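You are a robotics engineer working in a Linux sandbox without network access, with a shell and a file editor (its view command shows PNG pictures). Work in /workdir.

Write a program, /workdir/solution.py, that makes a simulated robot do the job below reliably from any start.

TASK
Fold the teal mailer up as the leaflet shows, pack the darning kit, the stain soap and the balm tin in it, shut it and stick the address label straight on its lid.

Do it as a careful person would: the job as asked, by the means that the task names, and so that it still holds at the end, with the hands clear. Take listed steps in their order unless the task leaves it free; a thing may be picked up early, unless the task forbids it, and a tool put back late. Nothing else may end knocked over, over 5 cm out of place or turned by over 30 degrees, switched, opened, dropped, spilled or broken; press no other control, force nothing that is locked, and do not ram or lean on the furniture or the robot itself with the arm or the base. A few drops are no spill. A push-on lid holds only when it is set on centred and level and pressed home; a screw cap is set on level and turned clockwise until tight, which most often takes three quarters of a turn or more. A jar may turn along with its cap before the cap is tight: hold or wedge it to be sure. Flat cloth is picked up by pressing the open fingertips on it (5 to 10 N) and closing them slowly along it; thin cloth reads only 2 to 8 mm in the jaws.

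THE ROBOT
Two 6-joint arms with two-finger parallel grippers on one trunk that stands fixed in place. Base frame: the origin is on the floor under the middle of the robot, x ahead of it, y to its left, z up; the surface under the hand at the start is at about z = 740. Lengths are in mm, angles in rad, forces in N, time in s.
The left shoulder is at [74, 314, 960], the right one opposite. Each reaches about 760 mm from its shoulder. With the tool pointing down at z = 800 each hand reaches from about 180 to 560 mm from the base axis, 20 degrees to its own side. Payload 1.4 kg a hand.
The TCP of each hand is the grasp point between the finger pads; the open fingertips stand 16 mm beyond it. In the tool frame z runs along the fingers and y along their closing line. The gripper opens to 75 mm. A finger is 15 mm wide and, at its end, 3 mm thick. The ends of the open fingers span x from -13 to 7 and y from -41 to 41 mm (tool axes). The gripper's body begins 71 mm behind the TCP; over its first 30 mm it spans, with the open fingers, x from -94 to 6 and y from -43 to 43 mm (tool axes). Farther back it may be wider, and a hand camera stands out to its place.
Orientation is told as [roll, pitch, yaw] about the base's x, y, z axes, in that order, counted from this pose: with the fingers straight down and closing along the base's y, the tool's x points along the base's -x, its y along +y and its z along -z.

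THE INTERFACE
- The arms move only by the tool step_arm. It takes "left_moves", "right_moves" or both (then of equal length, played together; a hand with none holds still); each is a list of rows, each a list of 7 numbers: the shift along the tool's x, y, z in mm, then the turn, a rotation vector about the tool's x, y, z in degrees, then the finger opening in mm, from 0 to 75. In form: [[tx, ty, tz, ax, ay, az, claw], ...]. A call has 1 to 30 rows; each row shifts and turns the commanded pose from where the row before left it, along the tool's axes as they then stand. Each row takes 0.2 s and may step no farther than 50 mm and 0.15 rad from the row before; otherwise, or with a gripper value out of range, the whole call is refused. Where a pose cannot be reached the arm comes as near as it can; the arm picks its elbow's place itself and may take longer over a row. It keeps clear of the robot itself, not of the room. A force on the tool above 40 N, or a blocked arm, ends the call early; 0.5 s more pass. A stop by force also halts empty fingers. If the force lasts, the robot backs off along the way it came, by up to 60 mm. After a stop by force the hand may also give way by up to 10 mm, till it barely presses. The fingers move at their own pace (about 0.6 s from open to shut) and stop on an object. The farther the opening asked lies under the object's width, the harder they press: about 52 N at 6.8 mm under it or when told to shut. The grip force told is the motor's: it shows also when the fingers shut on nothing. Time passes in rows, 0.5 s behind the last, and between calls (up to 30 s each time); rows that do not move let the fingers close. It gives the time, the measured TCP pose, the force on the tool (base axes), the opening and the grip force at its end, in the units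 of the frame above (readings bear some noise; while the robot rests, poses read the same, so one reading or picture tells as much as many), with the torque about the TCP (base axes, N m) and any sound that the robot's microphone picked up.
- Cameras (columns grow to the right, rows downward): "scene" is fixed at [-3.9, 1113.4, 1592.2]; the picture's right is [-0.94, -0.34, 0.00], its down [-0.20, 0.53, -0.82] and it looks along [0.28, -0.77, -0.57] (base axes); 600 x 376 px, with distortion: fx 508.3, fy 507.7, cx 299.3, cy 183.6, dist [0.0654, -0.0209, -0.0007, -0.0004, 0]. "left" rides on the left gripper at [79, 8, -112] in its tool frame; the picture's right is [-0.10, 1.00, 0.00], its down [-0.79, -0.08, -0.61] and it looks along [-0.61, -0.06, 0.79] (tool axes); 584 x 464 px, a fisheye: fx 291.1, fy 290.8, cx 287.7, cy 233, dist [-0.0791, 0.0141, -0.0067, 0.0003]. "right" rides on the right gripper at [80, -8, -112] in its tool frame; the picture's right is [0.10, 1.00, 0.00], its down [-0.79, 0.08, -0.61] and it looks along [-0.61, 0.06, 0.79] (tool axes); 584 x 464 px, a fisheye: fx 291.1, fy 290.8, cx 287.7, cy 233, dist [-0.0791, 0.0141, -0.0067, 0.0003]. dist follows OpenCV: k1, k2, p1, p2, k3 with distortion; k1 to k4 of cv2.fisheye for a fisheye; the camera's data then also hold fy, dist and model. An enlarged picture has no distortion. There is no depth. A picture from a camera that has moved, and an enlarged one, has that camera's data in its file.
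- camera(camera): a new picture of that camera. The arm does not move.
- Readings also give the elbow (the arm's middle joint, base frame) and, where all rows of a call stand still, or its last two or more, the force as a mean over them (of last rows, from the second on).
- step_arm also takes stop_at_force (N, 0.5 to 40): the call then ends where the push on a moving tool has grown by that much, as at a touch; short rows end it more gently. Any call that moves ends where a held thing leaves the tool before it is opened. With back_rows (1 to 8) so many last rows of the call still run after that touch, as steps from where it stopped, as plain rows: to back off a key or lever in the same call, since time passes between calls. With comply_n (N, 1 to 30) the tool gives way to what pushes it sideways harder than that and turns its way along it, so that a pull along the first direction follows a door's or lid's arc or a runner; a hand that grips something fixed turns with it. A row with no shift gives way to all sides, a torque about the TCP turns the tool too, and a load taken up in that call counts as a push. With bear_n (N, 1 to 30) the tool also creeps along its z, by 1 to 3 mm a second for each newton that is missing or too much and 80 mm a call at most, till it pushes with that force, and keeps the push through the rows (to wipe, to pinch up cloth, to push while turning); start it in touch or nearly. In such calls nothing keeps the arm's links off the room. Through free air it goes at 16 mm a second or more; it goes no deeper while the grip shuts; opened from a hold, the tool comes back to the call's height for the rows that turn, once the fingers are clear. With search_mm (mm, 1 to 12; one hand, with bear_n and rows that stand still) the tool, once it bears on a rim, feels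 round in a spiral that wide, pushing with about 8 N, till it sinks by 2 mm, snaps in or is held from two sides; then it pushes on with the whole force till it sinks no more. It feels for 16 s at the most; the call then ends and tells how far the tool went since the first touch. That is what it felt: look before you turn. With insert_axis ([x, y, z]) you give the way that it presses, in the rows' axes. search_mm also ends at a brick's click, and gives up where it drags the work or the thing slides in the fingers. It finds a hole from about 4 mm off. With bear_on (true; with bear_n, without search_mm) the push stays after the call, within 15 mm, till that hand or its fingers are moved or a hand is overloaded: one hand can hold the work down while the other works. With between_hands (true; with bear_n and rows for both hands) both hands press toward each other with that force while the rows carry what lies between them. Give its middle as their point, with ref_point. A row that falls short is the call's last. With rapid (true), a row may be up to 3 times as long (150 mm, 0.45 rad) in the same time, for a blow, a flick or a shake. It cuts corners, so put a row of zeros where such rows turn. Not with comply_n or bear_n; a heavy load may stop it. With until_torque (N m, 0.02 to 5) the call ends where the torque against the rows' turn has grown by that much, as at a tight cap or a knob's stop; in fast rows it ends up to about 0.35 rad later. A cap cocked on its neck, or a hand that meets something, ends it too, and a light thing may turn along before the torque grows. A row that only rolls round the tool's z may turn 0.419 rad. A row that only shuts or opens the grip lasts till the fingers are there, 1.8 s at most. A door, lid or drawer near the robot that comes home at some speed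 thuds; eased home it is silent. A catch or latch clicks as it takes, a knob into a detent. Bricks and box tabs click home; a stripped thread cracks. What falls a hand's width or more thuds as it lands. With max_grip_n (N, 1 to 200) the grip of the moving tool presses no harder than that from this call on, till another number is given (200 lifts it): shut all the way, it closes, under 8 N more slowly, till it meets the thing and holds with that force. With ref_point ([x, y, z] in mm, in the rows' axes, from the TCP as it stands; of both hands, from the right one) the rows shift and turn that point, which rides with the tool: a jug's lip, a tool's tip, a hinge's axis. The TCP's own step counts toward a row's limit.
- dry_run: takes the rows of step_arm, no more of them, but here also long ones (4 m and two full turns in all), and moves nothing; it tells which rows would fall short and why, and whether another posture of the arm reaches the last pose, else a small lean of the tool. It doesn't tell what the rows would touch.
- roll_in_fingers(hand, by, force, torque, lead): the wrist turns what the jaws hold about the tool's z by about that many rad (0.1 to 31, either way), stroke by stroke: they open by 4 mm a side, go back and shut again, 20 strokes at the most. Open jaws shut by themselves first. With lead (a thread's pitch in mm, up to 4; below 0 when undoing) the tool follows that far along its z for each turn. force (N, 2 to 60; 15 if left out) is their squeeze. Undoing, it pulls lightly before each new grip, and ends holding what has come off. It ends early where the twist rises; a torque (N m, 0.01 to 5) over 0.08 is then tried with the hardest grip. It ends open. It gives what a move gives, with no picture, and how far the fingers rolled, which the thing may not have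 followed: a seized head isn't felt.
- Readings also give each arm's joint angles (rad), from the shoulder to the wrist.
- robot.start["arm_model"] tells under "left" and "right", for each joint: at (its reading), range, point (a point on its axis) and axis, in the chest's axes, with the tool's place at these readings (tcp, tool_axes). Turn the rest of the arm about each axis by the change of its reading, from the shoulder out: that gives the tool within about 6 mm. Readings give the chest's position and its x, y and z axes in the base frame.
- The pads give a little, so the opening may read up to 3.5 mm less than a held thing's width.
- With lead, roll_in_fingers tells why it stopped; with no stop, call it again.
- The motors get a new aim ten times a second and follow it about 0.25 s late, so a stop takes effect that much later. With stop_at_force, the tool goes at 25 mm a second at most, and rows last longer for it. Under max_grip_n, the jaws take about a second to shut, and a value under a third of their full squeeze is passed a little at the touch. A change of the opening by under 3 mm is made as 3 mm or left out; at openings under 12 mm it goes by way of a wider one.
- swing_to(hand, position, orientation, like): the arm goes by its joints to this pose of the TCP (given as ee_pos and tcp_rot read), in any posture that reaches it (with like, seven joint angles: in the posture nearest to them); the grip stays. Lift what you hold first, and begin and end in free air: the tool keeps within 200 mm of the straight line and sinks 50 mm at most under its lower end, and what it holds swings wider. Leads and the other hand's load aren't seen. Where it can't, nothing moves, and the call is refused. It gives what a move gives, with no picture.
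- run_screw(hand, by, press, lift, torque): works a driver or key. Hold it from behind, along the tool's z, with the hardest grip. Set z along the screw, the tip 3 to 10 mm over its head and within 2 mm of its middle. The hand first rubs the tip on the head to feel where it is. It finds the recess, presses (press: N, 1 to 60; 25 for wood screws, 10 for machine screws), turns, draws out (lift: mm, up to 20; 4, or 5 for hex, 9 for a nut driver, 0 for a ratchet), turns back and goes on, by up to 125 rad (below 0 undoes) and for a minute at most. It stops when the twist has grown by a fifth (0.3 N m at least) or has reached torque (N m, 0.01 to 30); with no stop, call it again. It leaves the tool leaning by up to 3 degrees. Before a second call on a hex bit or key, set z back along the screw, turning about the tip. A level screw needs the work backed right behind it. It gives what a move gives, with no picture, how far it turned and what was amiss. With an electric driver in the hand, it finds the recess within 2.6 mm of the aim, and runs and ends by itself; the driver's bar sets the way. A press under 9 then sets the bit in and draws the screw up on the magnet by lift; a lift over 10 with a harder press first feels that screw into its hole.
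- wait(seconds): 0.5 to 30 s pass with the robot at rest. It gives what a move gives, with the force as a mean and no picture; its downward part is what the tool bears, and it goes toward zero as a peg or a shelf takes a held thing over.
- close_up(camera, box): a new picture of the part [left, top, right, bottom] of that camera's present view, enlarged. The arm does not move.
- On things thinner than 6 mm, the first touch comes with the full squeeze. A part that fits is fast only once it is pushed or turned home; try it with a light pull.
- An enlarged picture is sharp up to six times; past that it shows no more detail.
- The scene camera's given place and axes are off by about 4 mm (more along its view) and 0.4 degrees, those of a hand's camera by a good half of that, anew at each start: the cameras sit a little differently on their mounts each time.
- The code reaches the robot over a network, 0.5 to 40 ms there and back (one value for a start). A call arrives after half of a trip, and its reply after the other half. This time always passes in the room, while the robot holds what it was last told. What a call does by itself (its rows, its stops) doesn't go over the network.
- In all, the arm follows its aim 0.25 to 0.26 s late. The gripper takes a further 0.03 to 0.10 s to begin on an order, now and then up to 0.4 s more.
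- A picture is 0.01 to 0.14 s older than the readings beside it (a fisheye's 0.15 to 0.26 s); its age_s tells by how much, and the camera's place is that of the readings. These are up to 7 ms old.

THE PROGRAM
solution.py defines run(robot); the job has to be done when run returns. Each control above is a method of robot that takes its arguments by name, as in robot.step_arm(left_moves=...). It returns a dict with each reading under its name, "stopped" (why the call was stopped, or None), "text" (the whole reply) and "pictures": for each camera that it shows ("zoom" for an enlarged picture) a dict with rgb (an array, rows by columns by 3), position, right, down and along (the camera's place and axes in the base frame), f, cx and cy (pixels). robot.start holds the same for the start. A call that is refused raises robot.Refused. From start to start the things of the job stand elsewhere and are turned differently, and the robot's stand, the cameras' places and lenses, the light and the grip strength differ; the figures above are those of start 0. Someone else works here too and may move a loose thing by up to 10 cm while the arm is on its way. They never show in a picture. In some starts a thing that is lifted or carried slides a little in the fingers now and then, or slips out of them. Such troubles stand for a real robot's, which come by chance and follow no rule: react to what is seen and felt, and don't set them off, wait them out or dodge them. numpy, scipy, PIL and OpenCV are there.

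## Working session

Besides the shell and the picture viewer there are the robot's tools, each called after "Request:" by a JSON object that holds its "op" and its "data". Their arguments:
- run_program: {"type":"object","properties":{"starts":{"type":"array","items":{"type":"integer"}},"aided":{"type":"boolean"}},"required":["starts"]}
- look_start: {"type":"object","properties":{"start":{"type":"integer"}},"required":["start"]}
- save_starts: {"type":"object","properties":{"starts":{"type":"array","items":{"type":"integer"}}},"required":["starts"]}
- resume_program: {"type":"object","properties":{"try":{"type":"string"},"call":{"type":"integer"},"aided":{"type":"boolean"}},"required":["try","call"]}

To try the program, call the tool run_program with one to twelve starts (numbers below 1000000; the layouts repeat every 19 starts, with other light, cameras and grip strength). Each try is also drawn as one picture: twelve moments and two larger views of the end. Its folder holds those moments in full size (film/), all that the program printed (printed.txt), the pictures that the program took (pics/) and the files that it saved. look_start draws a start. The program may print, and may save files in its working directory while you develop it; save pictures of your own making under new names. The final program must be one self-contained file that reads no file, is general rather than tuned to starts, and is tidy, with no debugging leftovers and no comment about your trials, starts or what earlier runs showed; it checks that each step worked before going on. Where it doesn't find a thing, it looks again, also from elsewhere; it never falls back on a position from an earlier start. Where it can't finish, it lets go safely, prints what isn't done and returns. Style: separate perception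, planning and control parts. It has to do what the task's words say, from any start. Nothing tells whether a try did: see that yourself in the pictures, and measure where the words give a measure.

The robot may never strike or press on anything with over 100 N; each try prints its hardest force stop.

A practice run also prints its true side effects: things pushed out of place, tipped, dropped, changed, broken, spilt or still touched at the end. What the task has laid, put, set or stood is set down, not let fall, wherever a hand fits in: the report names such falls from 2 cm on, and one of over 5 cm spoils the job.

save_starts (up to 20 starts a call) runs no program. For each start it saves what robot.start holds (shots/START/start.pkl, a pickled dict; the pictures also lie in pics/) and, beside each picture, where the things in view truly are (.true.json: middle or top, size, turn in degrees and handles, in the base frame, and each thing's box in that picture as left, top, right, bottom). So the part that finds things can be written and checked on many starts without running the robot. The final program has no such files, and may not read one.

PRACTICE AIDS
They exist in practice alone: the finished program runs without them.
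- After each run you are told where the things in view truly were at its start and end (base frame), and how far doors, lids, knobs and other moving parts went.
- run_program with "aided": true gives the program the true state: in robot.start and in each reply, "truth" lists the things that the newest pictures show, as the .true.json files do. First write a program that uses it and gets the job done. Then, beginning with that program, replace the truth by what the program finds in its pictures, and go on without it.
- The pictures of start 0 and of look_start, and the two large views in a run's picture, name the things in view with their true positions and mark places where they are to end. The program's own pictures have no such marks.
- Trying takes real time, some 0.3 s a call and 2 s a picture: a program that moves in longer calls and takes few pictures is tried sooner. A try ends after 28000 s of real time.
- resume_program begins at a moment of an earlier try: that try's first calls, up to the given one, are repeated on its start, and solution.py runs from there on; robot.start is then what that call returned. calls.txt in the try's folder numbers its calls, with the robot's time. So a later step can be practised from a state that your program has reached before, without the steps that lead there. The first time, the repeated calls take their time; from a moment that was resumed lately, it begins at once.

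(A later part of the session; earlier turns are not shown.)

```bash
cd /workdir; cat exp/x1.py exp/st.py exp/sk.py
```

```text
import sys,pickle,numpy as np
sys.path.insert(0,'/workdir/src')
from arms import *
np.set_printoptions(precision=1,suppress=True,linewidth=200)
SHORT={'front wall':'F','back wall':'B','lid':'L','left outer wall':'lo','left wall top':'lt','left inner wall':'li','right outer wall':'ro','right wall top':'rt','right inner wall':'ri','left front ear':'lfe','right front ear':'rfe','left back ear':'lbe','right back ear':'rbe','left lid wing':'lw','right lid wing':'rw'}
def tstr(tr):
    s=''
    for t in tr or []:
        if t['name']=='teal mailer': s+='%s %g t%g '%(t['centre'],t['yaw']+90,t['tilt'])
    return s+' '.join(sorted('%s=%g'%(SHORT.get(t['name'][12:],t['name'][12:]),t['now']) for t in tr or [] if 'now' in t and abs(t['now'])>0.25))
class X(Mover):
    def __init__(s,robot,n=9):
        st=dict(pickle.load(open(f'/workdir/shots/{n}/start.pkl','rb')))
        super().__init__(robot,st); s.truth=None; s.n=n
        C=pickle.load(open('/workdir/exp/calib.pkl','rb'))
        for h in HANDS: s[h].calibration=C[n][h]; s[h].aim=s[h].pose
        s.take(robot.start); s.log=[]
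        k=s.key()
        if robot.start['time_s']>0:
            want=np.array(os.path.basename(k).split('_'),float)
            near=[f for f in os.listdir('/tmp/states') if (np.abs(np.array(f.split('_'),float)-want)<=(.25,1,1)).all()]
            k=max(('/tmp/states/'+f for f in near),key=os.path.getmtime)
            for h,v in pickle.load(open(k,'rb')).items(): s[h].command,s[h].command_q,s[h].opening,s[h].push,s[h].aim=v
    def key(s):
        r=s.reply; return '/tmp/states/%.1f_%.0f_%.0f'%(r['time_s'],sum(r['left_ee_pos']),sum(r['right_ee_pos']))
    def play(s,*a,**k):
        ok=super().play(*a,**k)
        for h,r in a[0].items(): s.log.append(dict(h=h,rows=[q for q,_ in r],rest=a[1],ok=ok,q=s[h].q,F=s.reply[h+'_wrist_force'],m=s.reply[h+'_moment']))
        pickle.dump(s.log,open('moves.pkl','wb'))
        if FAKE:
            import clear,inspect
            seen={}
            for i in range(0,len(next(iter(a[0].values())))):
                for o in clear.report(s,getattr(s,'goal',None),getattr(s,'folds',None),lim=6,q={h:s[h].joints_for(r[i][1].T,r[i][0])[0] for h,r in a[0].items()}):
                    k,d=o.rsplit(' ',1); seen[k]=min(seen.get(k,99),float(d))
            if seen: builtins.print([(f.function,f.lineno) for f in inspect.stack() if f.function[1]=='_' or f.function[:5]=='sweep'][:1],seen)
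            return ok
        os.makedirs('/tmp/states',exist_ok=True)
        pickle.dump({h:(s[h].command,s[h].command_q,s[h].opening,s[h].push,s[h].aim) for h in HANDS},open(s.key(),'wb')); return ok
    def take(s,r):
        super().take(r); s.truth=r.get('truth',s.truth)
    def clear(s,tag,M,**folds):
        if FAKE:
            import clear; builtins.print(tag,clear.report(s,M,{k.replace('_',' '):v for k,v in folds.items()}))
    def fold(s,**f): s.folds=None if not f else {**(getattr(s,'folds',None) or {}),**{k.replace('_',' '):v for k,v in f.items()}}
    def M(s):
        t=[t for t in s.truth if t['name']=='teal mailer'][0]
        return pose((*t['centre'][:2],740),rot(EZ,t['yaw']+90))
    def pic(s,cam='scene',box=None):
        r=s.robot.close_up(camera=cam,box=[int(b) for b in box]) if box is not None else s.robot.camera(camera=cam)
        s.truth=r.get('truth',s.truth); return list(r['pictures'].values())[0]
    def say(s,tag,h=None,M=np.eye(4)):
        x=''
        if h: x='tip %s err %s F %s w%.1f'%(apply(inv(M)@s[h].pose,(0,0,TIP)),M[:3,:3].T@(s[h].pose[:3,3]-s[h].aim[:3,3]),M[:3,:3].T@s[h].force,s[h].width)
        print(tag,x,'|',tstr(s.truth))
def tip(M,p,R,point=(0,0,TIP)):
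    return M@pose(p,R)@pose(-np.array(point,float))
import builtins
_f=open('log.txt','w')
def print(*a): builtins.print(*a,file=_f,flush=True)
import arms; arms.print=print
import os; FAKE=os.getcwd()=='/tmp/fake'
if FAKE: X.M=lambda s: s.goal
def ang(x,n):
    r=[t['now'] for t in x.truth if 'now' in t and SHORT.get(t['name'][12:],t['name'][12:])==n]
    return r[0] if r else np.nan
def sind(a): return np.sin(np.radians(a))
def cosd(a): return np.cos(np.radians(a))

def drag(x,G):
    if FAKE: x.goal=pose((436,37,740),rot(EZ,-14))
    M=x.M()
    RR=tool_axes((0.3,.2,-1),(-1,0,0)); RL=tool_axes((0.3,-.2,-1),(-1,0,0))
    def both(M,z,X=84,Y=170,**k): x.move(right=Way(tip(M,(X,-Y,z),RR),0),left=Way(tip(M,(X,Y,z),RL),0),**k)
    both(M,90);both(M,15,rest=1);both(M,-3,rest=1,speed=40);both(M,-3,70,163,speed=40)
    both(G,-3,62,162,speed=60,turn=15,rest=2); x.say('drag','left',G)
    both(G,50,90,170); x.goal=G
def side(h): return 1 if h=='left' else -1
def mir(h,R,p=None):
    S=np.diag([1.,side(h),1]); return S@R@S
def at(M,h,p,R,point=(0,0,TIP)):
    s=vec(1,side(h),1); return M@pose(s*p,mir(h,R))@pose(-s*point)
def scoop(x,h,E,say=lambda t:None,depth=22,t0=12,inside=32,end_yaw=0):
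    """E: frame at the edge, y outward (mirrored for the right hand)"""
    R0=tool_axes((0,0,-1),(-1,0,0)); P=(-6,37.5,16)
    def w(Y,z,t,tw=0,yaw=10): return at(E,h,(6,Y,z),rot(EZ,-yaw)@rot(EX,-t)@rot(EY,-tw)@R0,P)
    x.go(h,Way(w(18,35,t0),75),rest=1); x.go(h,w(13,8,t0)); x.go(h,w(13,-5,t0),speed=50)
    x.go(h,w(-depth,-3,t0),speed=50); say('in')
    x.go(h,w(-depth,19,t0),speed=50); say('lift')
    x.go(h,w(-depth,19,t0,32),speed=50); say('twist')
    x.go(h,w(-depth,19,56,32),speed=50); say('tilt')
    x.go(h,w(-inside,12,58,10,end_yaw),speed=50); say('slide')
def cz(x,n):
    r=[t['centre'][2]-741.5 for t in x.truth if SHORT.get(t['name'][12:],t['name'][12:])==n]
    return r[0] if r else np.nan
def jump(x,**P):
    f=getattr(x,'folds',None); x.folds=None
    x.swing(**{h:x[h].joints_for(T,x[h].chain.solve(T))[0] for h,T in P.items()}); x.folds=f
def to(x,rest=0,**P): x.swing(rest,**{h:x[h].joints_for(T,x[h].chain.solve(T))[0] for h,T in P.items()})
from x1 import *
def mark(x,name): print('== %s t=%.1f'%(name,x.reply['time_s']),tstr(x.truth))
def look(x,P=(0,0,40),r=260):
    """scene close-up round a point of the mailer"""
    from camera import View
    st=pickle.load(open('/workdir/shots/%d/start.pkl'%x.n,'rb')); v=View(st['pictures']['scene'])
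    c=apply(x.M(),P); u=v.project(c); s=r*v.f[0]/np.linalg.norm(c-v.pose[:3,3])
    x.pic('scene',[max(u[0]-s,0),max(u[1]-s*.8,0),min(u[0]+s,v.width),min(u[1]+s*.8,v.height)])
def slot(M,phi,opening=35,h=0):
    L=M@hinge((64,0,1.5),EY,-phi)
    b=np.interp(phi,[0,30,90,130],[-12,-12,28,33]); e=np.interp(phi,[0,70,100,130],[32,10,0,-15])
    R=rot(EZ,-b)@rot(EX,e-90)@tool_axes((0,0,-1),(-1,0,0))@rot(EZ,-max(phi-100,0)*.9)
    return Way(L@pose((np.interp(phi,[10,60],[197,194]),np.interp(phi,[10,20],[115,76]),-1.5-np.interp(phi,[10,20],[32,14])*np.tan(np.radians(max(e,0)))+h),R)@pose((0,-opening/2,-16)),opening)
def press(x,h,M,p,R,force=16):
    x.go(h,[Way(tip(M,(*p,45),R),0)]); x.go(h,[tip(M,(*p,12),R),tip(M,(*p,2),R),Way(push=(0,0,-force))],speed=70,rest=1)
def unpress(x,h,d=(0,0,50)):
    x.go(h,[Way(push=(0,0,0)),shifted(x[h].aim,d)])
def scoop2(x,M,say,depth=16,t0=12,lift=19,rdepth=14):
    """left wing, right hand blocks the right wing"""
    E=M@pose((197,150,0)); R0=tool_axes((0,0,-1),(-1,0,0)); P=(-6,37.5,16)
    def w(Y,z,t,tw=0,yaw=10): return at(E,'left',(6,Y,z),rot(EZ,-yaw)@rot(EX,-t)@rot(EY,-tw)@R0,P)
    def b(Y,z): return tip(M,(203,-150-Y,z),rot(EX,5)@rot(EY,-22)@R0,(7,3,16))
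    x.move(left=Way(w(18,35,t0),75),right=Way(b(18,35),0),rest=1); x.move(left=w(13,8,t0),right=b(13,8))
    x.move(left=w(13,-5,t0),right=b(13,-5),speed=50)
    x.move(left=w(-depth,-3,t0),right=b(-rdepth,-3),speed=50); say('in')
    x.go('left',w(-depth,lift,t0),speed=50); say('lift')
    x.go('left',w(-depth,lift,t0,32),speed=50); say('twist')
    x.go('left',w(-depth,lift,56,32),speed=50); say('tilt')
    x.go('left',w(-32,lift-7,58,10,-12),speed=50); say('slide')
    x.go('right',[b(13,5),b(13,40)])

def s_wing(x,G=pose((350,10,740),rot(EZ,12))):
    drag(x,G); x.pic('scene',[290,170,400,260]); M=x.M()
    scoop2(x,M,lambda t:None); mark(x,'scooped')
def s_press(x):
    x.pic('scene',[200,150,400,330]); M=x.M()
    press(x,'right',M,(-12,-60),tool_axes((.8,.4,-1),(0,-1,0)),18); mark(x,'wing')

def lidgrip(M,B,phi,opening=0,out=0,b=33):
    L=M@hinge((64,0,1.5),EY,-B)@hinge((132.5,0,1.5),EY,B-phi)
    return Way(L@pose((194,76,0),rot(EZ,-b)@rot(EX,-90)@tool_axes((0,0,-1),(-1,0,0)))@pose((0,0,-16-out)),opening)
G0=pose((420,10,740),rot(EZ,27))
def s_back(x,G=pose((435,15,740),rot(EZ,-8))):
    M=x.M()
    x.go('left',[slot(M,p) for p in (10,20,35,50,65,80,95)]+[lidgrip(M,95,102,30),lidgrip(M,102,110,0)],rest=3); x.say('grip','left',M); x.clear('grip',M,back=102,lid=8)
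    unpress(x,'right',(-20,-60,25)); x.go('right',shifted(x['right'].aim,(0,-130,40)))
    x.goal=G; x.go('left',[lidgrip(G,112,120),lidgrip(G,126,135),lidgrip(G,141,150),Way(push=(0,0,-3))],speed=60,turn=20,rest=2); x.say('over','left',G)
    x.clear('over',G,back=140,lid=9); look(x,(0,0,60)); x.take(x.robot.wait(seconds=30)); x.say('held','left',G)
    x.go('left',[Way(push=(0,0,0)),lidgrip(G,120,125),lidgrip(G,100,102)],rest=2); x.say('up','left',G); mark(x,'back done')
from clear import lean
def fgrip(M,F,r=32,e=0,opening=None,out=0,b=30,Y=-60):
    W=M@hinge((-64,0,1.5),EY,F)
    return Way(W@pose((-64-r,Y,1.5),rot(EY,e)@tool_axes((cosd(b),sind(b),0),(0,-1,0)))@pose((0,0,-16-out)),opening)
def s_front(x,G=pose((400,10,740),rot(EZ,33))):
    x.goal=G; Mt=G@hinge((64,0,0),EY,32)
    x.go('left',[lidgrip(G,98,100),lidgrip(G,78,78)]+[lidgrip(G@hinge((64,0,0),EY,t),72,72) for t in (12,22,32)],rest=2,speed=80,turn=20); x.say('tipped','left',G)
    x.go('right',[fgrip(Mt,0,32,18,75,70),fgrip(Mt,0,32,18)],rest=1); x.say('round','right',G); look(x,(0,0,60))
    x.go('right',fgrip(Mt,0,32,18,0),rest=2); x.say('pinch','right',G)
    x.go('left',[lidgrip(Mt,72,72,50),lidgrip(Mt,72,72,50,out=90)],rest=1); mark(x,'handed')
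def s_front2(x,G=pose((400,10,740),rot(EZ,33))):
    x.go('right',[fgrip(G@hinge((64,0,0),EY,t),F) for t,F in ((20,40),(8,65),(0,85))]+[Way(push=(0,0,-4))],rest=2,turn=25); x.say('down','right',G)
    look(x,(0,0,60)); M=x.M(); RP=lean(10,-12,90); x.fold(back=75,front=85)
    x.go('left',[Way(tip(M,(120,260,170),RP),0),tip(M,(10,230,170),RP),tip(M,(10,90,80),RP)])
    press(x,'left',M,(22,70),RP,18); x.say('press','left',M); mark(x,'front 85'); x.fold()
    def w(F,r=50): return Way(fgrip(M,F,r,85-F).T@pose((0,side*15,0)),30)
    side=np.sign(fgrip(M,90).T[:3,1]@M[:3,0])
    x.go('right',[Way(push=(0,0,0)),w(85,32),w(90),w(110),w(130),w(145)],speed=70,rest=2); x.say('front','right',M)
    x.go('right',Way(push=M[:3,:3]@vec(3,0,-4)),rest=2); x.say('front','right',M); look(x,(0,0,60))
    x.take(x.robot.wait(seconds=30)); x.say('held','right',M)
    x.go('right',[Way(push=(0,0,0))]+[w(a) for a in (120,100,82)]+[w(82,100)],speed=100,rest=2); mark(x,'front done'); look(x,(0,0,60))

from gen import wallgrip,ear,flap,roll,mirror
def s_hold(x,G=pose((395,0,740),rot(EZ,-5))):
    M=x.M(); F=85 if FAKE else ang(x,'F')
    x.go('left',[Way(push=(0,0,0)),tip(M,(10,90,80),lean(10,-12,90)),tip(M,(0,300,170),lean(10,-12,90))])
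    g=inv(M@hinge((-64,0,1.5),EY,F))@x['right'].aim; x.goal=G
    x.go('right',[Way(G@hinge((-64,0,1.5),EY,91)@g,push=(0,0,-2)),Way(push=(0,0,-12))],speed=60,turn=20,rest=2); x.say('hold','right',G)
    look(x,(0,80,40),200); mark(x,'held')
def s_ears(x,h='left',end=150):
    M=x.M(); x.fold(back=70,front=90)
    for s,R,name in ((-1,lean(10,-35,150),'front'),(1,lean(5,-50,90),'back')):
        def e(a,**k): return M@mirror(h,ear(s,a,R,**k))
        x.go(h,[Way(e(-30,rho=110,z=70),0),e(-38,rho=75,z=25),e(-45,rho=52)],rest=1); x.say(name,h,M); x.fold()
        for A in ((-10,20,50),(75,100),(125,end)):
            x.go(h,[e(a) for a in A],speed=70,rest=2); x.say('%s %d'%(name,A[-1]),h,M)
        look(x,(0,80,40),200); x.take(x.robot.wait(seconds=15)); x.say('held',h,M)
        x.go(h,[e(120),e(90),e(65),e(65,rho=60,off=40,z=60),e(60,rho=60,off=130,z=120)],speed=100,rest=2); mark(x,name+' ear')
    look(x,(0,80,40),200)
def s_scoop(x,h='left',X0=-10):
    M=x.M(); E=M@pose((X0-6,side(h)*243,0))
    scoop(x,h,E,lambda t:x.say(t,h,M)); mark(x,'flap scooped')
def s_roll(x,h='left',X0=-10):
    M=x.M()
    def r(o,i,t,w,rr=40,tw=10): return Way(M@mirror(h,roll(o,i,t,w,X0,rr,tw)),w)
    for P in ([r(20,0,55,75),r(45,0,40,60)],[r(70,0,28,50),r(90,0,15,40)],[r(92,30,20,40),r(92,60,22,40)],[r(92,90,20,30,45)],[r(92,120,10,0,45)],[r(92,150,-3,0,45)],[r(90,185,-8,0,45)]):
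        x.go(h,P,speed=70,rest=2); x.say('roll',h,M); print('   ',x.reply['text'].split('sound')[-1][:80] if 'sound' in x.reply['text'] else '')
        look(x,(0,80,60),160)
    mark(x,'rolled')
def other(h): return 'left' if h=='right' else 'right'
def s_present(x,h='left',X0=-10,tilt=9,pivot=159):
    M=x.M(); o=other(h); A=x[o].aim; s=side(h)
    def u(Y,z): return Way(M@mirror(h,tip(np.eye(4),(X0,Y,z),rot(EZ,15)@rot(EX,-55)@rot(EY,-10)@tool_axes((0,0,-1),(-1,0,0)),(0,37.5,16))),75)
    x.go(h,[u(290,50),u(265,14)])
    x.go(o,[Way(push=(0,0,0)),M@hinge((0,-s*pivot,0),EX,s*tilt)@inv(M)@A],rest=2,turn=15); x.say('rolled',o,M); look(x,(0,120,40),200); print('height',cz(x,h[0]+'i'))
    x.go(h,u(200,12),rest=1,speed=80); x.say('under',h,M)
    x.go(o,[A,Way(push=(0,0,-14))],rest=1,turn=15); x.say('back',o,M); mark(x,'presented')

from gen import backear,frontpush,bothears,NAT
RPRESS=lean(18,-27,190)
def s_over(x,G=pose((415,45,740),rot(EZ,4))):
    M=x.M(); F=85 if FAKE else ang(x,'F')
    x.go('left',[Way(push=(0,0,0)),tip(M,(10,90,80),lean(10,-12,90)),tip(M,(0,260,170),lean(10,-12,120))])
    g=inv(M@hinge((-64,0,1.5),EY,F))@x['right'].aim; x.goal=G
    x.go('right',[Way(G@hinge((-64,0,1.5),EY,88)@g,push=(0,0,-2))],speed=60,turn=20,rest=2); x.say('hold','right',G)
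    look(x,(0,0,40),200); M=x.M(); x.fold(back=70,front=88)
    x.go('left',[tip(M,(0,140,130),RPRESS),tip(M,(10,50,70),RPRESS)]); press(x,'left',M,(18,38),RPRESS,26); x.say('press','left',M); x.fold(); M=x.M()
    def w(F,**k): return Way(M@frontpush(F,28,-48,15,**k),24)
    x.go('right',[Way(opening=24,push=(0,0,0)),w(88,r=40),w(100),w(120),w(140),w(152)],speed=70,rest=2); x.say('front','right',M)
    x.take(x.robot.wait(seconds=15)); x.say('held','right',M)
    x.go('right',[w(a) for a in (120,100,80)]+[w(76,r=110)],speed=100,rest=2); look(x,(0,0,40),200); mark(x,'front done')
def s_ears2(x,h='right',end=165,F=78):
    M=x.M()
    for name in ('front','back'):
        if name=='front':
            def e(a,**k): return M@mirror(h,ear(-1,a,lean(10,-40,160),**k))
            A0=[e(-45,rho=90,z=90),e(-45,rho=75,z=30),e(-45,rho=54)]
        else:
            def e(a,**k): return M@mirror(h,backear(a,52,28,0,15,**k))
            A0=[e(30,rho=120,z=60),e(-18,rho=100,z=25),e(-32,rho=52)]
        x.fold(back=68,front=F)
        x.go(h,[Way(A0[0],0)]+A0[1:],rest=1); x.say(name,h,M); x.fold()
        for A in ((-10,20,50,75,100),(125,145,end)):
            x.go(h,[e(a) for a in A],speed=70,rest=2); x.say('%s %d'%(name,A[-1]),h,M)
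        look(x,(0,0,40),200); x.take(x.robot.wait(seconds=15)); x.say('held',h,M)
        x.go(h,[e(135),e(110),e(85),e(70,off=15),e(70,rho=60,off=70,z=70)],speed=100,rest=2); mark(x,name+' ear')
    look(x,(0,0,40),200)
def sweep(x,h,name,M,end=170,hold=15):
    if name=='front':
        def e(a,**k): return M@mirror(h,ear(-1,a,lean(10,-40,160),**k))
        A0=[e(-45,rho=90,z=90),e(-45,rho=75,z=30),e(-45,rho=54)]
    else:
        def e(a,**k): return M@mirror(h,backear(a,52,28,0,15,**k))
        A0=[e(30,rho=120,z=60),e(-18,rho=100,z=25),e(-32,rho=52)]
    x.go(h,[Way(A0[0],0)]+A0[1:],rest=1); x.fold()
    x.go(h,[e(a) for a in (-10,20,50,75,100,125,145,end)],speed=70,rest=2); x.say(name+' ear',h,M)
    x.take(x.robot.wait(seconds=hold))
    x.go(h,[e(135),e(110),e(85),e(70,off=15),e(70,rho=60,off=70,z=70)],speed=100,rest=2); look(x,(0,0,40),200); mark(x,name+' ear')
def s_both(x,grip=12):
    M=x.M(); h='left'; x.fold(back=70,front=90)
    x.go(h,[Way(M@bothears(28,110,-25,125),60),M@bothears(28,60,-10,108),M@bothears(28,7,2,106)],rest=1); x.say('straddle',h,M); x.fold()
    x.go(h,Way(M@bothears(28,7,2,101),0),rest=6,max_grip_n=grip); x.say('pinch',h,M); print('grip',x.reply['left_grasp_force'])
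    x.go(h,Way(push=(0,0,-15)),rest=2); x.say('down',h,M); look(x,(0,60,40),160); mark(x,'both')
    A=x['right'].aim; x.go('right',[Way(push=(0,0,0)),Way(opening=40),A@pose((0,0,-70)),M@pose((-30,-150,0))@inv(M)@A@pose((0,0,-70))],rest=2); x.say('free',h,M); mark(x,'let go')
def s_pull(x,h='right'):
    M=x.M(); x.fold(back=70,front=90); sweep(x,h,'back',M); M=x.M(); B=70 if FAKE else ang(x,'B')
    def g(B,out=0,Y=102): return M@hinge((64,0,1.5),EY,90-B)@mirror(h,bothears(42,22,28,Y))@pose((0,0,-out))
    x.go(h,[Way(g(B,70,115),60),g(B,0,106)],rest=1); x.go(h,Way(g(B),0),rest=2); x.say('ear pinched',h,M)
    x.go(h,[g(80),g(92)],rest=2,speed=50); x.say('pull',h,M)
    for f in (8,16):
        x.go(h,Way(push=M[:3,:3]@vec(-.45,0,-.9)*f),rest=2); x.say('pull %d'%f,h,M)
    x.go(other(h),Way(),rest=4,max_grip_n=200); x.say('squeeze',other(h),M); look(x,(0,0,40),200)
    x.go(h,[Way(push=(0,0,0)),Way(opening=50),g(90,80,115)],rest=2); mark(x,'pulled')
from sh import *
def k_back(x,G=pose((425,5,740),rot(EZ,-20)),end=154,force=24,hold_s=12):
    x.goal=G; x.go('left',[Way(lidgrip(G,125,132).T,push=(0,0,0)),lidgrip(G,141,148),Way(push=(0,0,-3))],speed=60,turn=20,rest=2); x.say('over','left',G)
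    look(x,(0,0,60)); M=x.M(); R=lean(3,12,215); x.fold(back=138,lid=8)
    def p(B,off=0,r=56): return tipat(M,apply(hinge((64,0,1.5),EY,-B),(64+r,-40,-off)),R)
    x.go('right',[Way(tip(M,(40,-170,130),R),0),p(138,50),p(138,6)],rest=1); x.say('above','right',M); x.fold()
    for B,f in ((141,8),(146,16),(150,22),(end,force)):
        x.move(right=Way(p(B),push=M[:3,:3]@vec(-.25,0,-1)*f),left=Way(lidgrip(M,B,min(B+4,155)).T,push=(0,0,-2)),speed=50,rest=3); x.say('back %d'%f,'right',M)
    for i in range(3):
        x.take(x.robot.wait(seconds=hold_s/3)); x.say('held','right',M)
    look(x,(0,0,60))
    x.go('right',[Way(p(146),push=(0,0,0)),p(138,10),p(138,50),tip(M,(40,-170,130),R)],rest=1); x.say('off','left',M)
    x.goal=G=pose((405,10,740),rot(EZ,25)); x.go('left',[Way(lidgrip(M,125,130).T,push=(0,0,0)),lidgrip(G,102,104)],rest=2,speed=80,turn=25); x.say('up','left',G); mark(x,'back done')
def centre(x,n):
    r=[t['centre'] for t in x.truth if SHORT.get(t['name'][12:],t['name'][12:])==n]
    return np.array(r[0],float) if r else None
def k_front(x,G=pose((400,10,740),rot(EZ,33)),B=88,G2=pose((400,10,740),rot(EZ,-6))):
    def Tp(G,t): return G@hinge((112,0,0),EY,t)
    x.goal=G
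    x.move(left=[lidgrip(G,B+4,B+4)]+[lidgrip(Tp(G,t),b,b) for t,b in ((10,80),(26,74))],rest=2,speed=80,turn=20); x.say('tipped','left',G); look(x,(0,0,60))
    Mt=Tp(G,26); tilt=26
    if not FAKE:
        t=[t for t in x.truth if t['name']=='teal mailer'][0]; Mt=pose(t['centre'],rot(EZ,t['yaw']+90)@rot(EY,t['tilt']))@pose((0,0,-1.5)); tilt=t['tilt']
        G=pose(apply(Mt,(112,0,0))*(1,1,0)+(0,0,740),rot(EZ,t['yaw']+90))@pose((-112,0,0))
    x.goal=Mt; x.fold(back=B,left_back_ear=-44,right_back_ear=-44)
    to(x,right=fgrip(Mt,0,30,50-tilt,75,90,Y=-66).T)
    x.go('right',[fgrip(Mt,0,30,50-tilt,75,70,Y=-66),fgrip(Mt,0,30,50-tilt,Y=-66)],rest=1); x.fold(); x.goal=G
    x.go('right',fgrip(Mt,0,30,50-tilt,0,Y=-66),rest=2); x.say('pinch','right',G)
    S=((16,40),(7,65),(0,88)); G1=pose((400,10,740),rot(EZ,33))
    x.move(right=[fgrip(Tp(G,t),F,30,Y=-66) for t,F in S]+[Way(push=(0,0,-8))],left=[hold(Tp(G1,t),B-t/2) for t,F in S]+[hold(G1,B,4)],rest=2,turn=25)
    x.say('down','right',G); look(x,(0,0,60)); mark(x,'front 88')
    A=x['left'].aim; x.go('left',[Way(push=(0,0,0)),Way(opening=50),A@pose((0,0,-100))])
    x.goal=G=G2; x.go('left',Way(tip(G,(0,280,170),lean(10,-30,150)),0))
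    x.go('right',[Way(G@wallgrip(90,r=30,Y=-66),push=(0,0,-2)),Way(push=(0,0,-14))],speed=60,turn=20,rest=2); x.say('hold','right',G); look(x,(0,0,40),200); mark(x,'held')
def k_backear(x,h,hold=8,end=170):
    M=x.M(); x.fold(back=92,front=90,**{h+' back ear':-44})
    def e(a,**k): return M@mirror(h,backear(a,52,28,0,15,**k))
    def p(X,Y,z): return M@mirror(h,tipat(np.eye(4),(X,Y,z),rot(EX,-52)@rot(EY,-15)@NAT))
    x.go(h,[Way(p(60,230,60),0),p(138,190,25),p(135,135,12)],rest=1); x.say('behind',h,M); x.fold()
    for P in ([p(100,138,12),p(72,143,12)],[e(15,z=12)],[e(35,z=12)],[e(a) for a in (50,75,100)],[e(a) for a in (125,145,end)]):
        x.go(h,P,speed=70,rest=2); x.say('back ear',h,M)
    x.take(x.robot.wait(seconds=hold))
    x.go(h,[e(135),e(110),e(85),e(70,off=15),e(70,rho=60,off=70,z=70)],speed=100,rest=2); look(x,(0,0,40),200); mark(x,'back ear')
def k_home(x,h,X=-5):
    M=x.M()
    def p(z,Y=98): return M@mirror(h,tipat(np.eye(4),(X,Y,z),rot(EY,-25)@NAT))
    x.go(h,[Way(p(95),40),Way(opening=0),p(78)],rest=1); x.say('over',h,M)
    for f in (3,6,10,15,20):
        x.go(h,Way(p(70),push=(0,0,-f)),speed=40,rest=2); x.say('press %d'%f,h,M); print('   ',sounds(x))
    print(x.reply['text'][-400:]); print(list(x.reply))
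    x.go(h,[Way(push=(0,0,0)),p(110),p(130,180)],rest=2); look(x,(0,side(h)*80,50),120); mark(x,'home')
def dgrip(h,X=-15,z=35,fw=25,out=0): return mirror(h,tipat(np.eye(4),(X,99.5,z),rot(EY,-fw)@NAT))@pose((0,0,-out))
def k_swap(x,G=pose((400,62,740),rot(EZ,8))):
    M=x.M(); x.fold(back=90,front=88,left_outer=90,left_top=90,left_inner=90,left_front_ear=90,left_back_ear=90,right_back_ear=-35)
    x.go('left',[Way(M@dgrip('left',z=100),40),M@dgrip('left')],rest=1); x.go('left',Way(opening=0),rest=2); x.say('pinch','left',M)
    A=x['right'].aim; x.go('right',[Way(push=(0,0,0)),Way(opening=40),A@pose((0,0,-80)),shifted(A@pose((0,0,-80)),(20,-90,30))],rest=1); x.say('free','left',M)
    x.goal=G; x.fold(); x.go('left',[Way(G@dgrip('left'),push=(0,0,-2)),Way(push=(0,0,-14))],speed=60,turn=20,rest=2); x.say('hold','left',G); look(x,(0,0,40),200); mark(x,'swapped')
def k_roll(x,h,X=-20,rr=57):
    look(x,(0,side(h)*80,60),200); M=x.M()
    def r(o,i,t,w,f=0,**k): return fway(M,h,o,i,t,w,f,**{'X':X,'fw':22,**k})
    for P in ([r(34,0,42,0,r=95,fw=15),r(36,0,42,0,r=45,fw=15),r(55,0,36,0,2,r=45,fw=20),r(75,0,25,0,2,r=48),r(92,0,15,0,2,r=50),r(90,30,12,0,4,r=52),r(90,65,8,0,4,r=52)],[r(90,75,0,72,4,r=53,off=2)],[r(90,100,-3,72,4,r=54,off=1),r(90,130,-3,60,3,r=rr-1,off=0)],[r(90,156,-2,38,2,r=rr,off=0)]):
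        x.go(h,P,speed=70,rest=2); x.say('roll',h,M)
    G=M@dgrip(h,X,69.5-rr+4,22)
    x.go(h,Way(G,0,(0,0,0)),rest=3); x.say('pinch',h,M); print(sounds(x))
    for i in range(3):
        if x[h].width<10: break
        x.go(h,[Way(opening=x[h].width+5),Way(opening=0)],rest=3); x.say('again',h,M); print(sounds(x))
    x.take(x.robot.wait(seconds=4)); x.say('wait',h,M)
    x.go(h,Way(opening=30),rest=3); x.say('open',h,M); print(sounds(x)); mark(x,'rolled')
def k_home(x,h,X=-5):
    M=x.M()
    def p(z,Y=98): return M@mirror(h,tipat(np.eye(4),(X,Y,z),rot(EY,-25)@NAT))
    x.go(h,[p(95),Way(opening=0),p(78)],rest=1); x.say('over',h,M)
    for f in (3,10,18):
        x.go(h,Way(p(70),push=(0,0,-f)),speed=40,rest=2); x.say('press %d'%f,h,M); print('   ',sounds(x))
    x.go(h,[Way(push=(0,0,0)),p(110),p(130,180)],rest=2); look(x,(0,0,50),200); mark(x,'home')
def k_roll(x,h,X=-20):
    look(x,(0,side(h)*80,60),200); M=x.M()
    def r(o,i,t,w,f=0,**k): return fway(M,h,o,i,t,w,f,**{'X':X,'fw':22,**k})
    for P in ([r(34,0,42,0,r=95,fw=15),r(36,0,42,0,r=42,fw=15),r(55,0,36,20,2,r=42,fw=20),r(75,0,25,50,2,r=44),r(92,0,15,75,2,r=45),r(92,30,8,75,4,r=45),r(92,65,0,75,4,r=45)],[r(92,100,-7,75,4,r=45,off=1)],[r(91,130,-7,66,3,r=48,off=0)],[r(90,156,-3,36,2,r=52,off=0)]):
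        x.go(h,P,speed=70,rest=2); x.say('roll',h,M)
    x.go(h,[Way(M@dgrip(h,X,19,22)@pose((0,-side(h)*6,0)),24,(0,0,0)),Way(M@dgrip(h,X,14,22)@pose((0,-side(h)*4,0)),22)],speed=50,rest=2); x.say('low',h,M)
    x.go(h,Way(M@dgrip(h,X,16,22),0),rest=3); x.say('pinch',h,M); print(sounds(x))
    for i in range(3):
        if x[h].width<10: break
        x.go(h,[Way(opening=x[h].width+5),Way(opening=0)],rest=3); x.say('again',h,M); print(sounds(x))
    x.take(x.robot.wait(seconds=4)); x.say('wait',h,M)
    x.go(h,Way(opening=30),rest=3); x.say('open',h,M); print(sounds(x)); mark(x,'rolled')
def k_roll(x,h,X=-20):
    look(x,(0,side(h)*80,60),200); M=x.M()
    def r(o,i,t,w,f=0,**k): return fway(M,h,o,i,t,w,f,**{'X':X,'fw':22,**k})
    x.go(h,[r(34,0,42,0,r=95,fw=15),r(36,0,42,0,r=42,fw=15),r(55,0,36,20,2,r=42,fw=20),r(75,0,25,50,2,r=44),r(92,0,15,75,2,r=45),r(92,30,8,75,4,r=45),r(92,65,0,75,4,r=45),r(92,100,-7,75,4,r=45,off=1),r(91,130,-7,66,3,r=48,off=0),r(90,156,-3,36,2,r=48,off=0)],speed=70,rest=2); x.say('roll',h,M)
    x.go(h,Way(M@dgrip(h,X,32,22)@pose((0,-side(h)*3,0)),0,(0,0,0)),rest=3); x.say('pinch',h,M); print(sounds(x))
    for i in range(5):
        if x[h].width<10: break
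        x.go(h,[Way(opening=x[h].width+7),M@dgrip(h,X,15,22)@pose((0,-side(h)*2,0))],rest=1); x.say('lower',h,M)
        x.go(h,Way(opening=0),rest=3); x.say('again',h,M); print(sounds(x))
    x.take(x.robot.wait(seconds=4)); x.say('wait',h,M); x.wall=side(h)*apply(inv(M)@x[h].pose,(0,0,10))[1]; x.Mw=M@pose((0,side(h)*(x.wall-99.5),0))
    x.go(h,Way(opening=30),rest=3); x.say('open',h,M); print(sounds(x)); mark(x,'rolled')
def k_home(x,h,X=-5):
    M=x.Mw
    def p(z,Y=96.5,yaw=90): return M@mirror(h,tipat(np.eye(4),(X,Y,z),rot(EY,-15)@rot(EZ,yaw)@NAT))
    x.go(h,[M@dgrip(h,-20,92,22),Way(p(90),0),p(79)],rest=1); x.say('over',h,M)
    for f in (3,10,18):
        x.go(h,Way(p(70),push=(0,0,-f)),speed=40,rest=2); x.say('press %d'%f,h,M); print('   ',sounds(x))
    x.go(h,[Way(push=(0,0,0)),p(110),p(130,220,0)],rest=2); look(x,(0,0,50),200); mark(x,'home')
```

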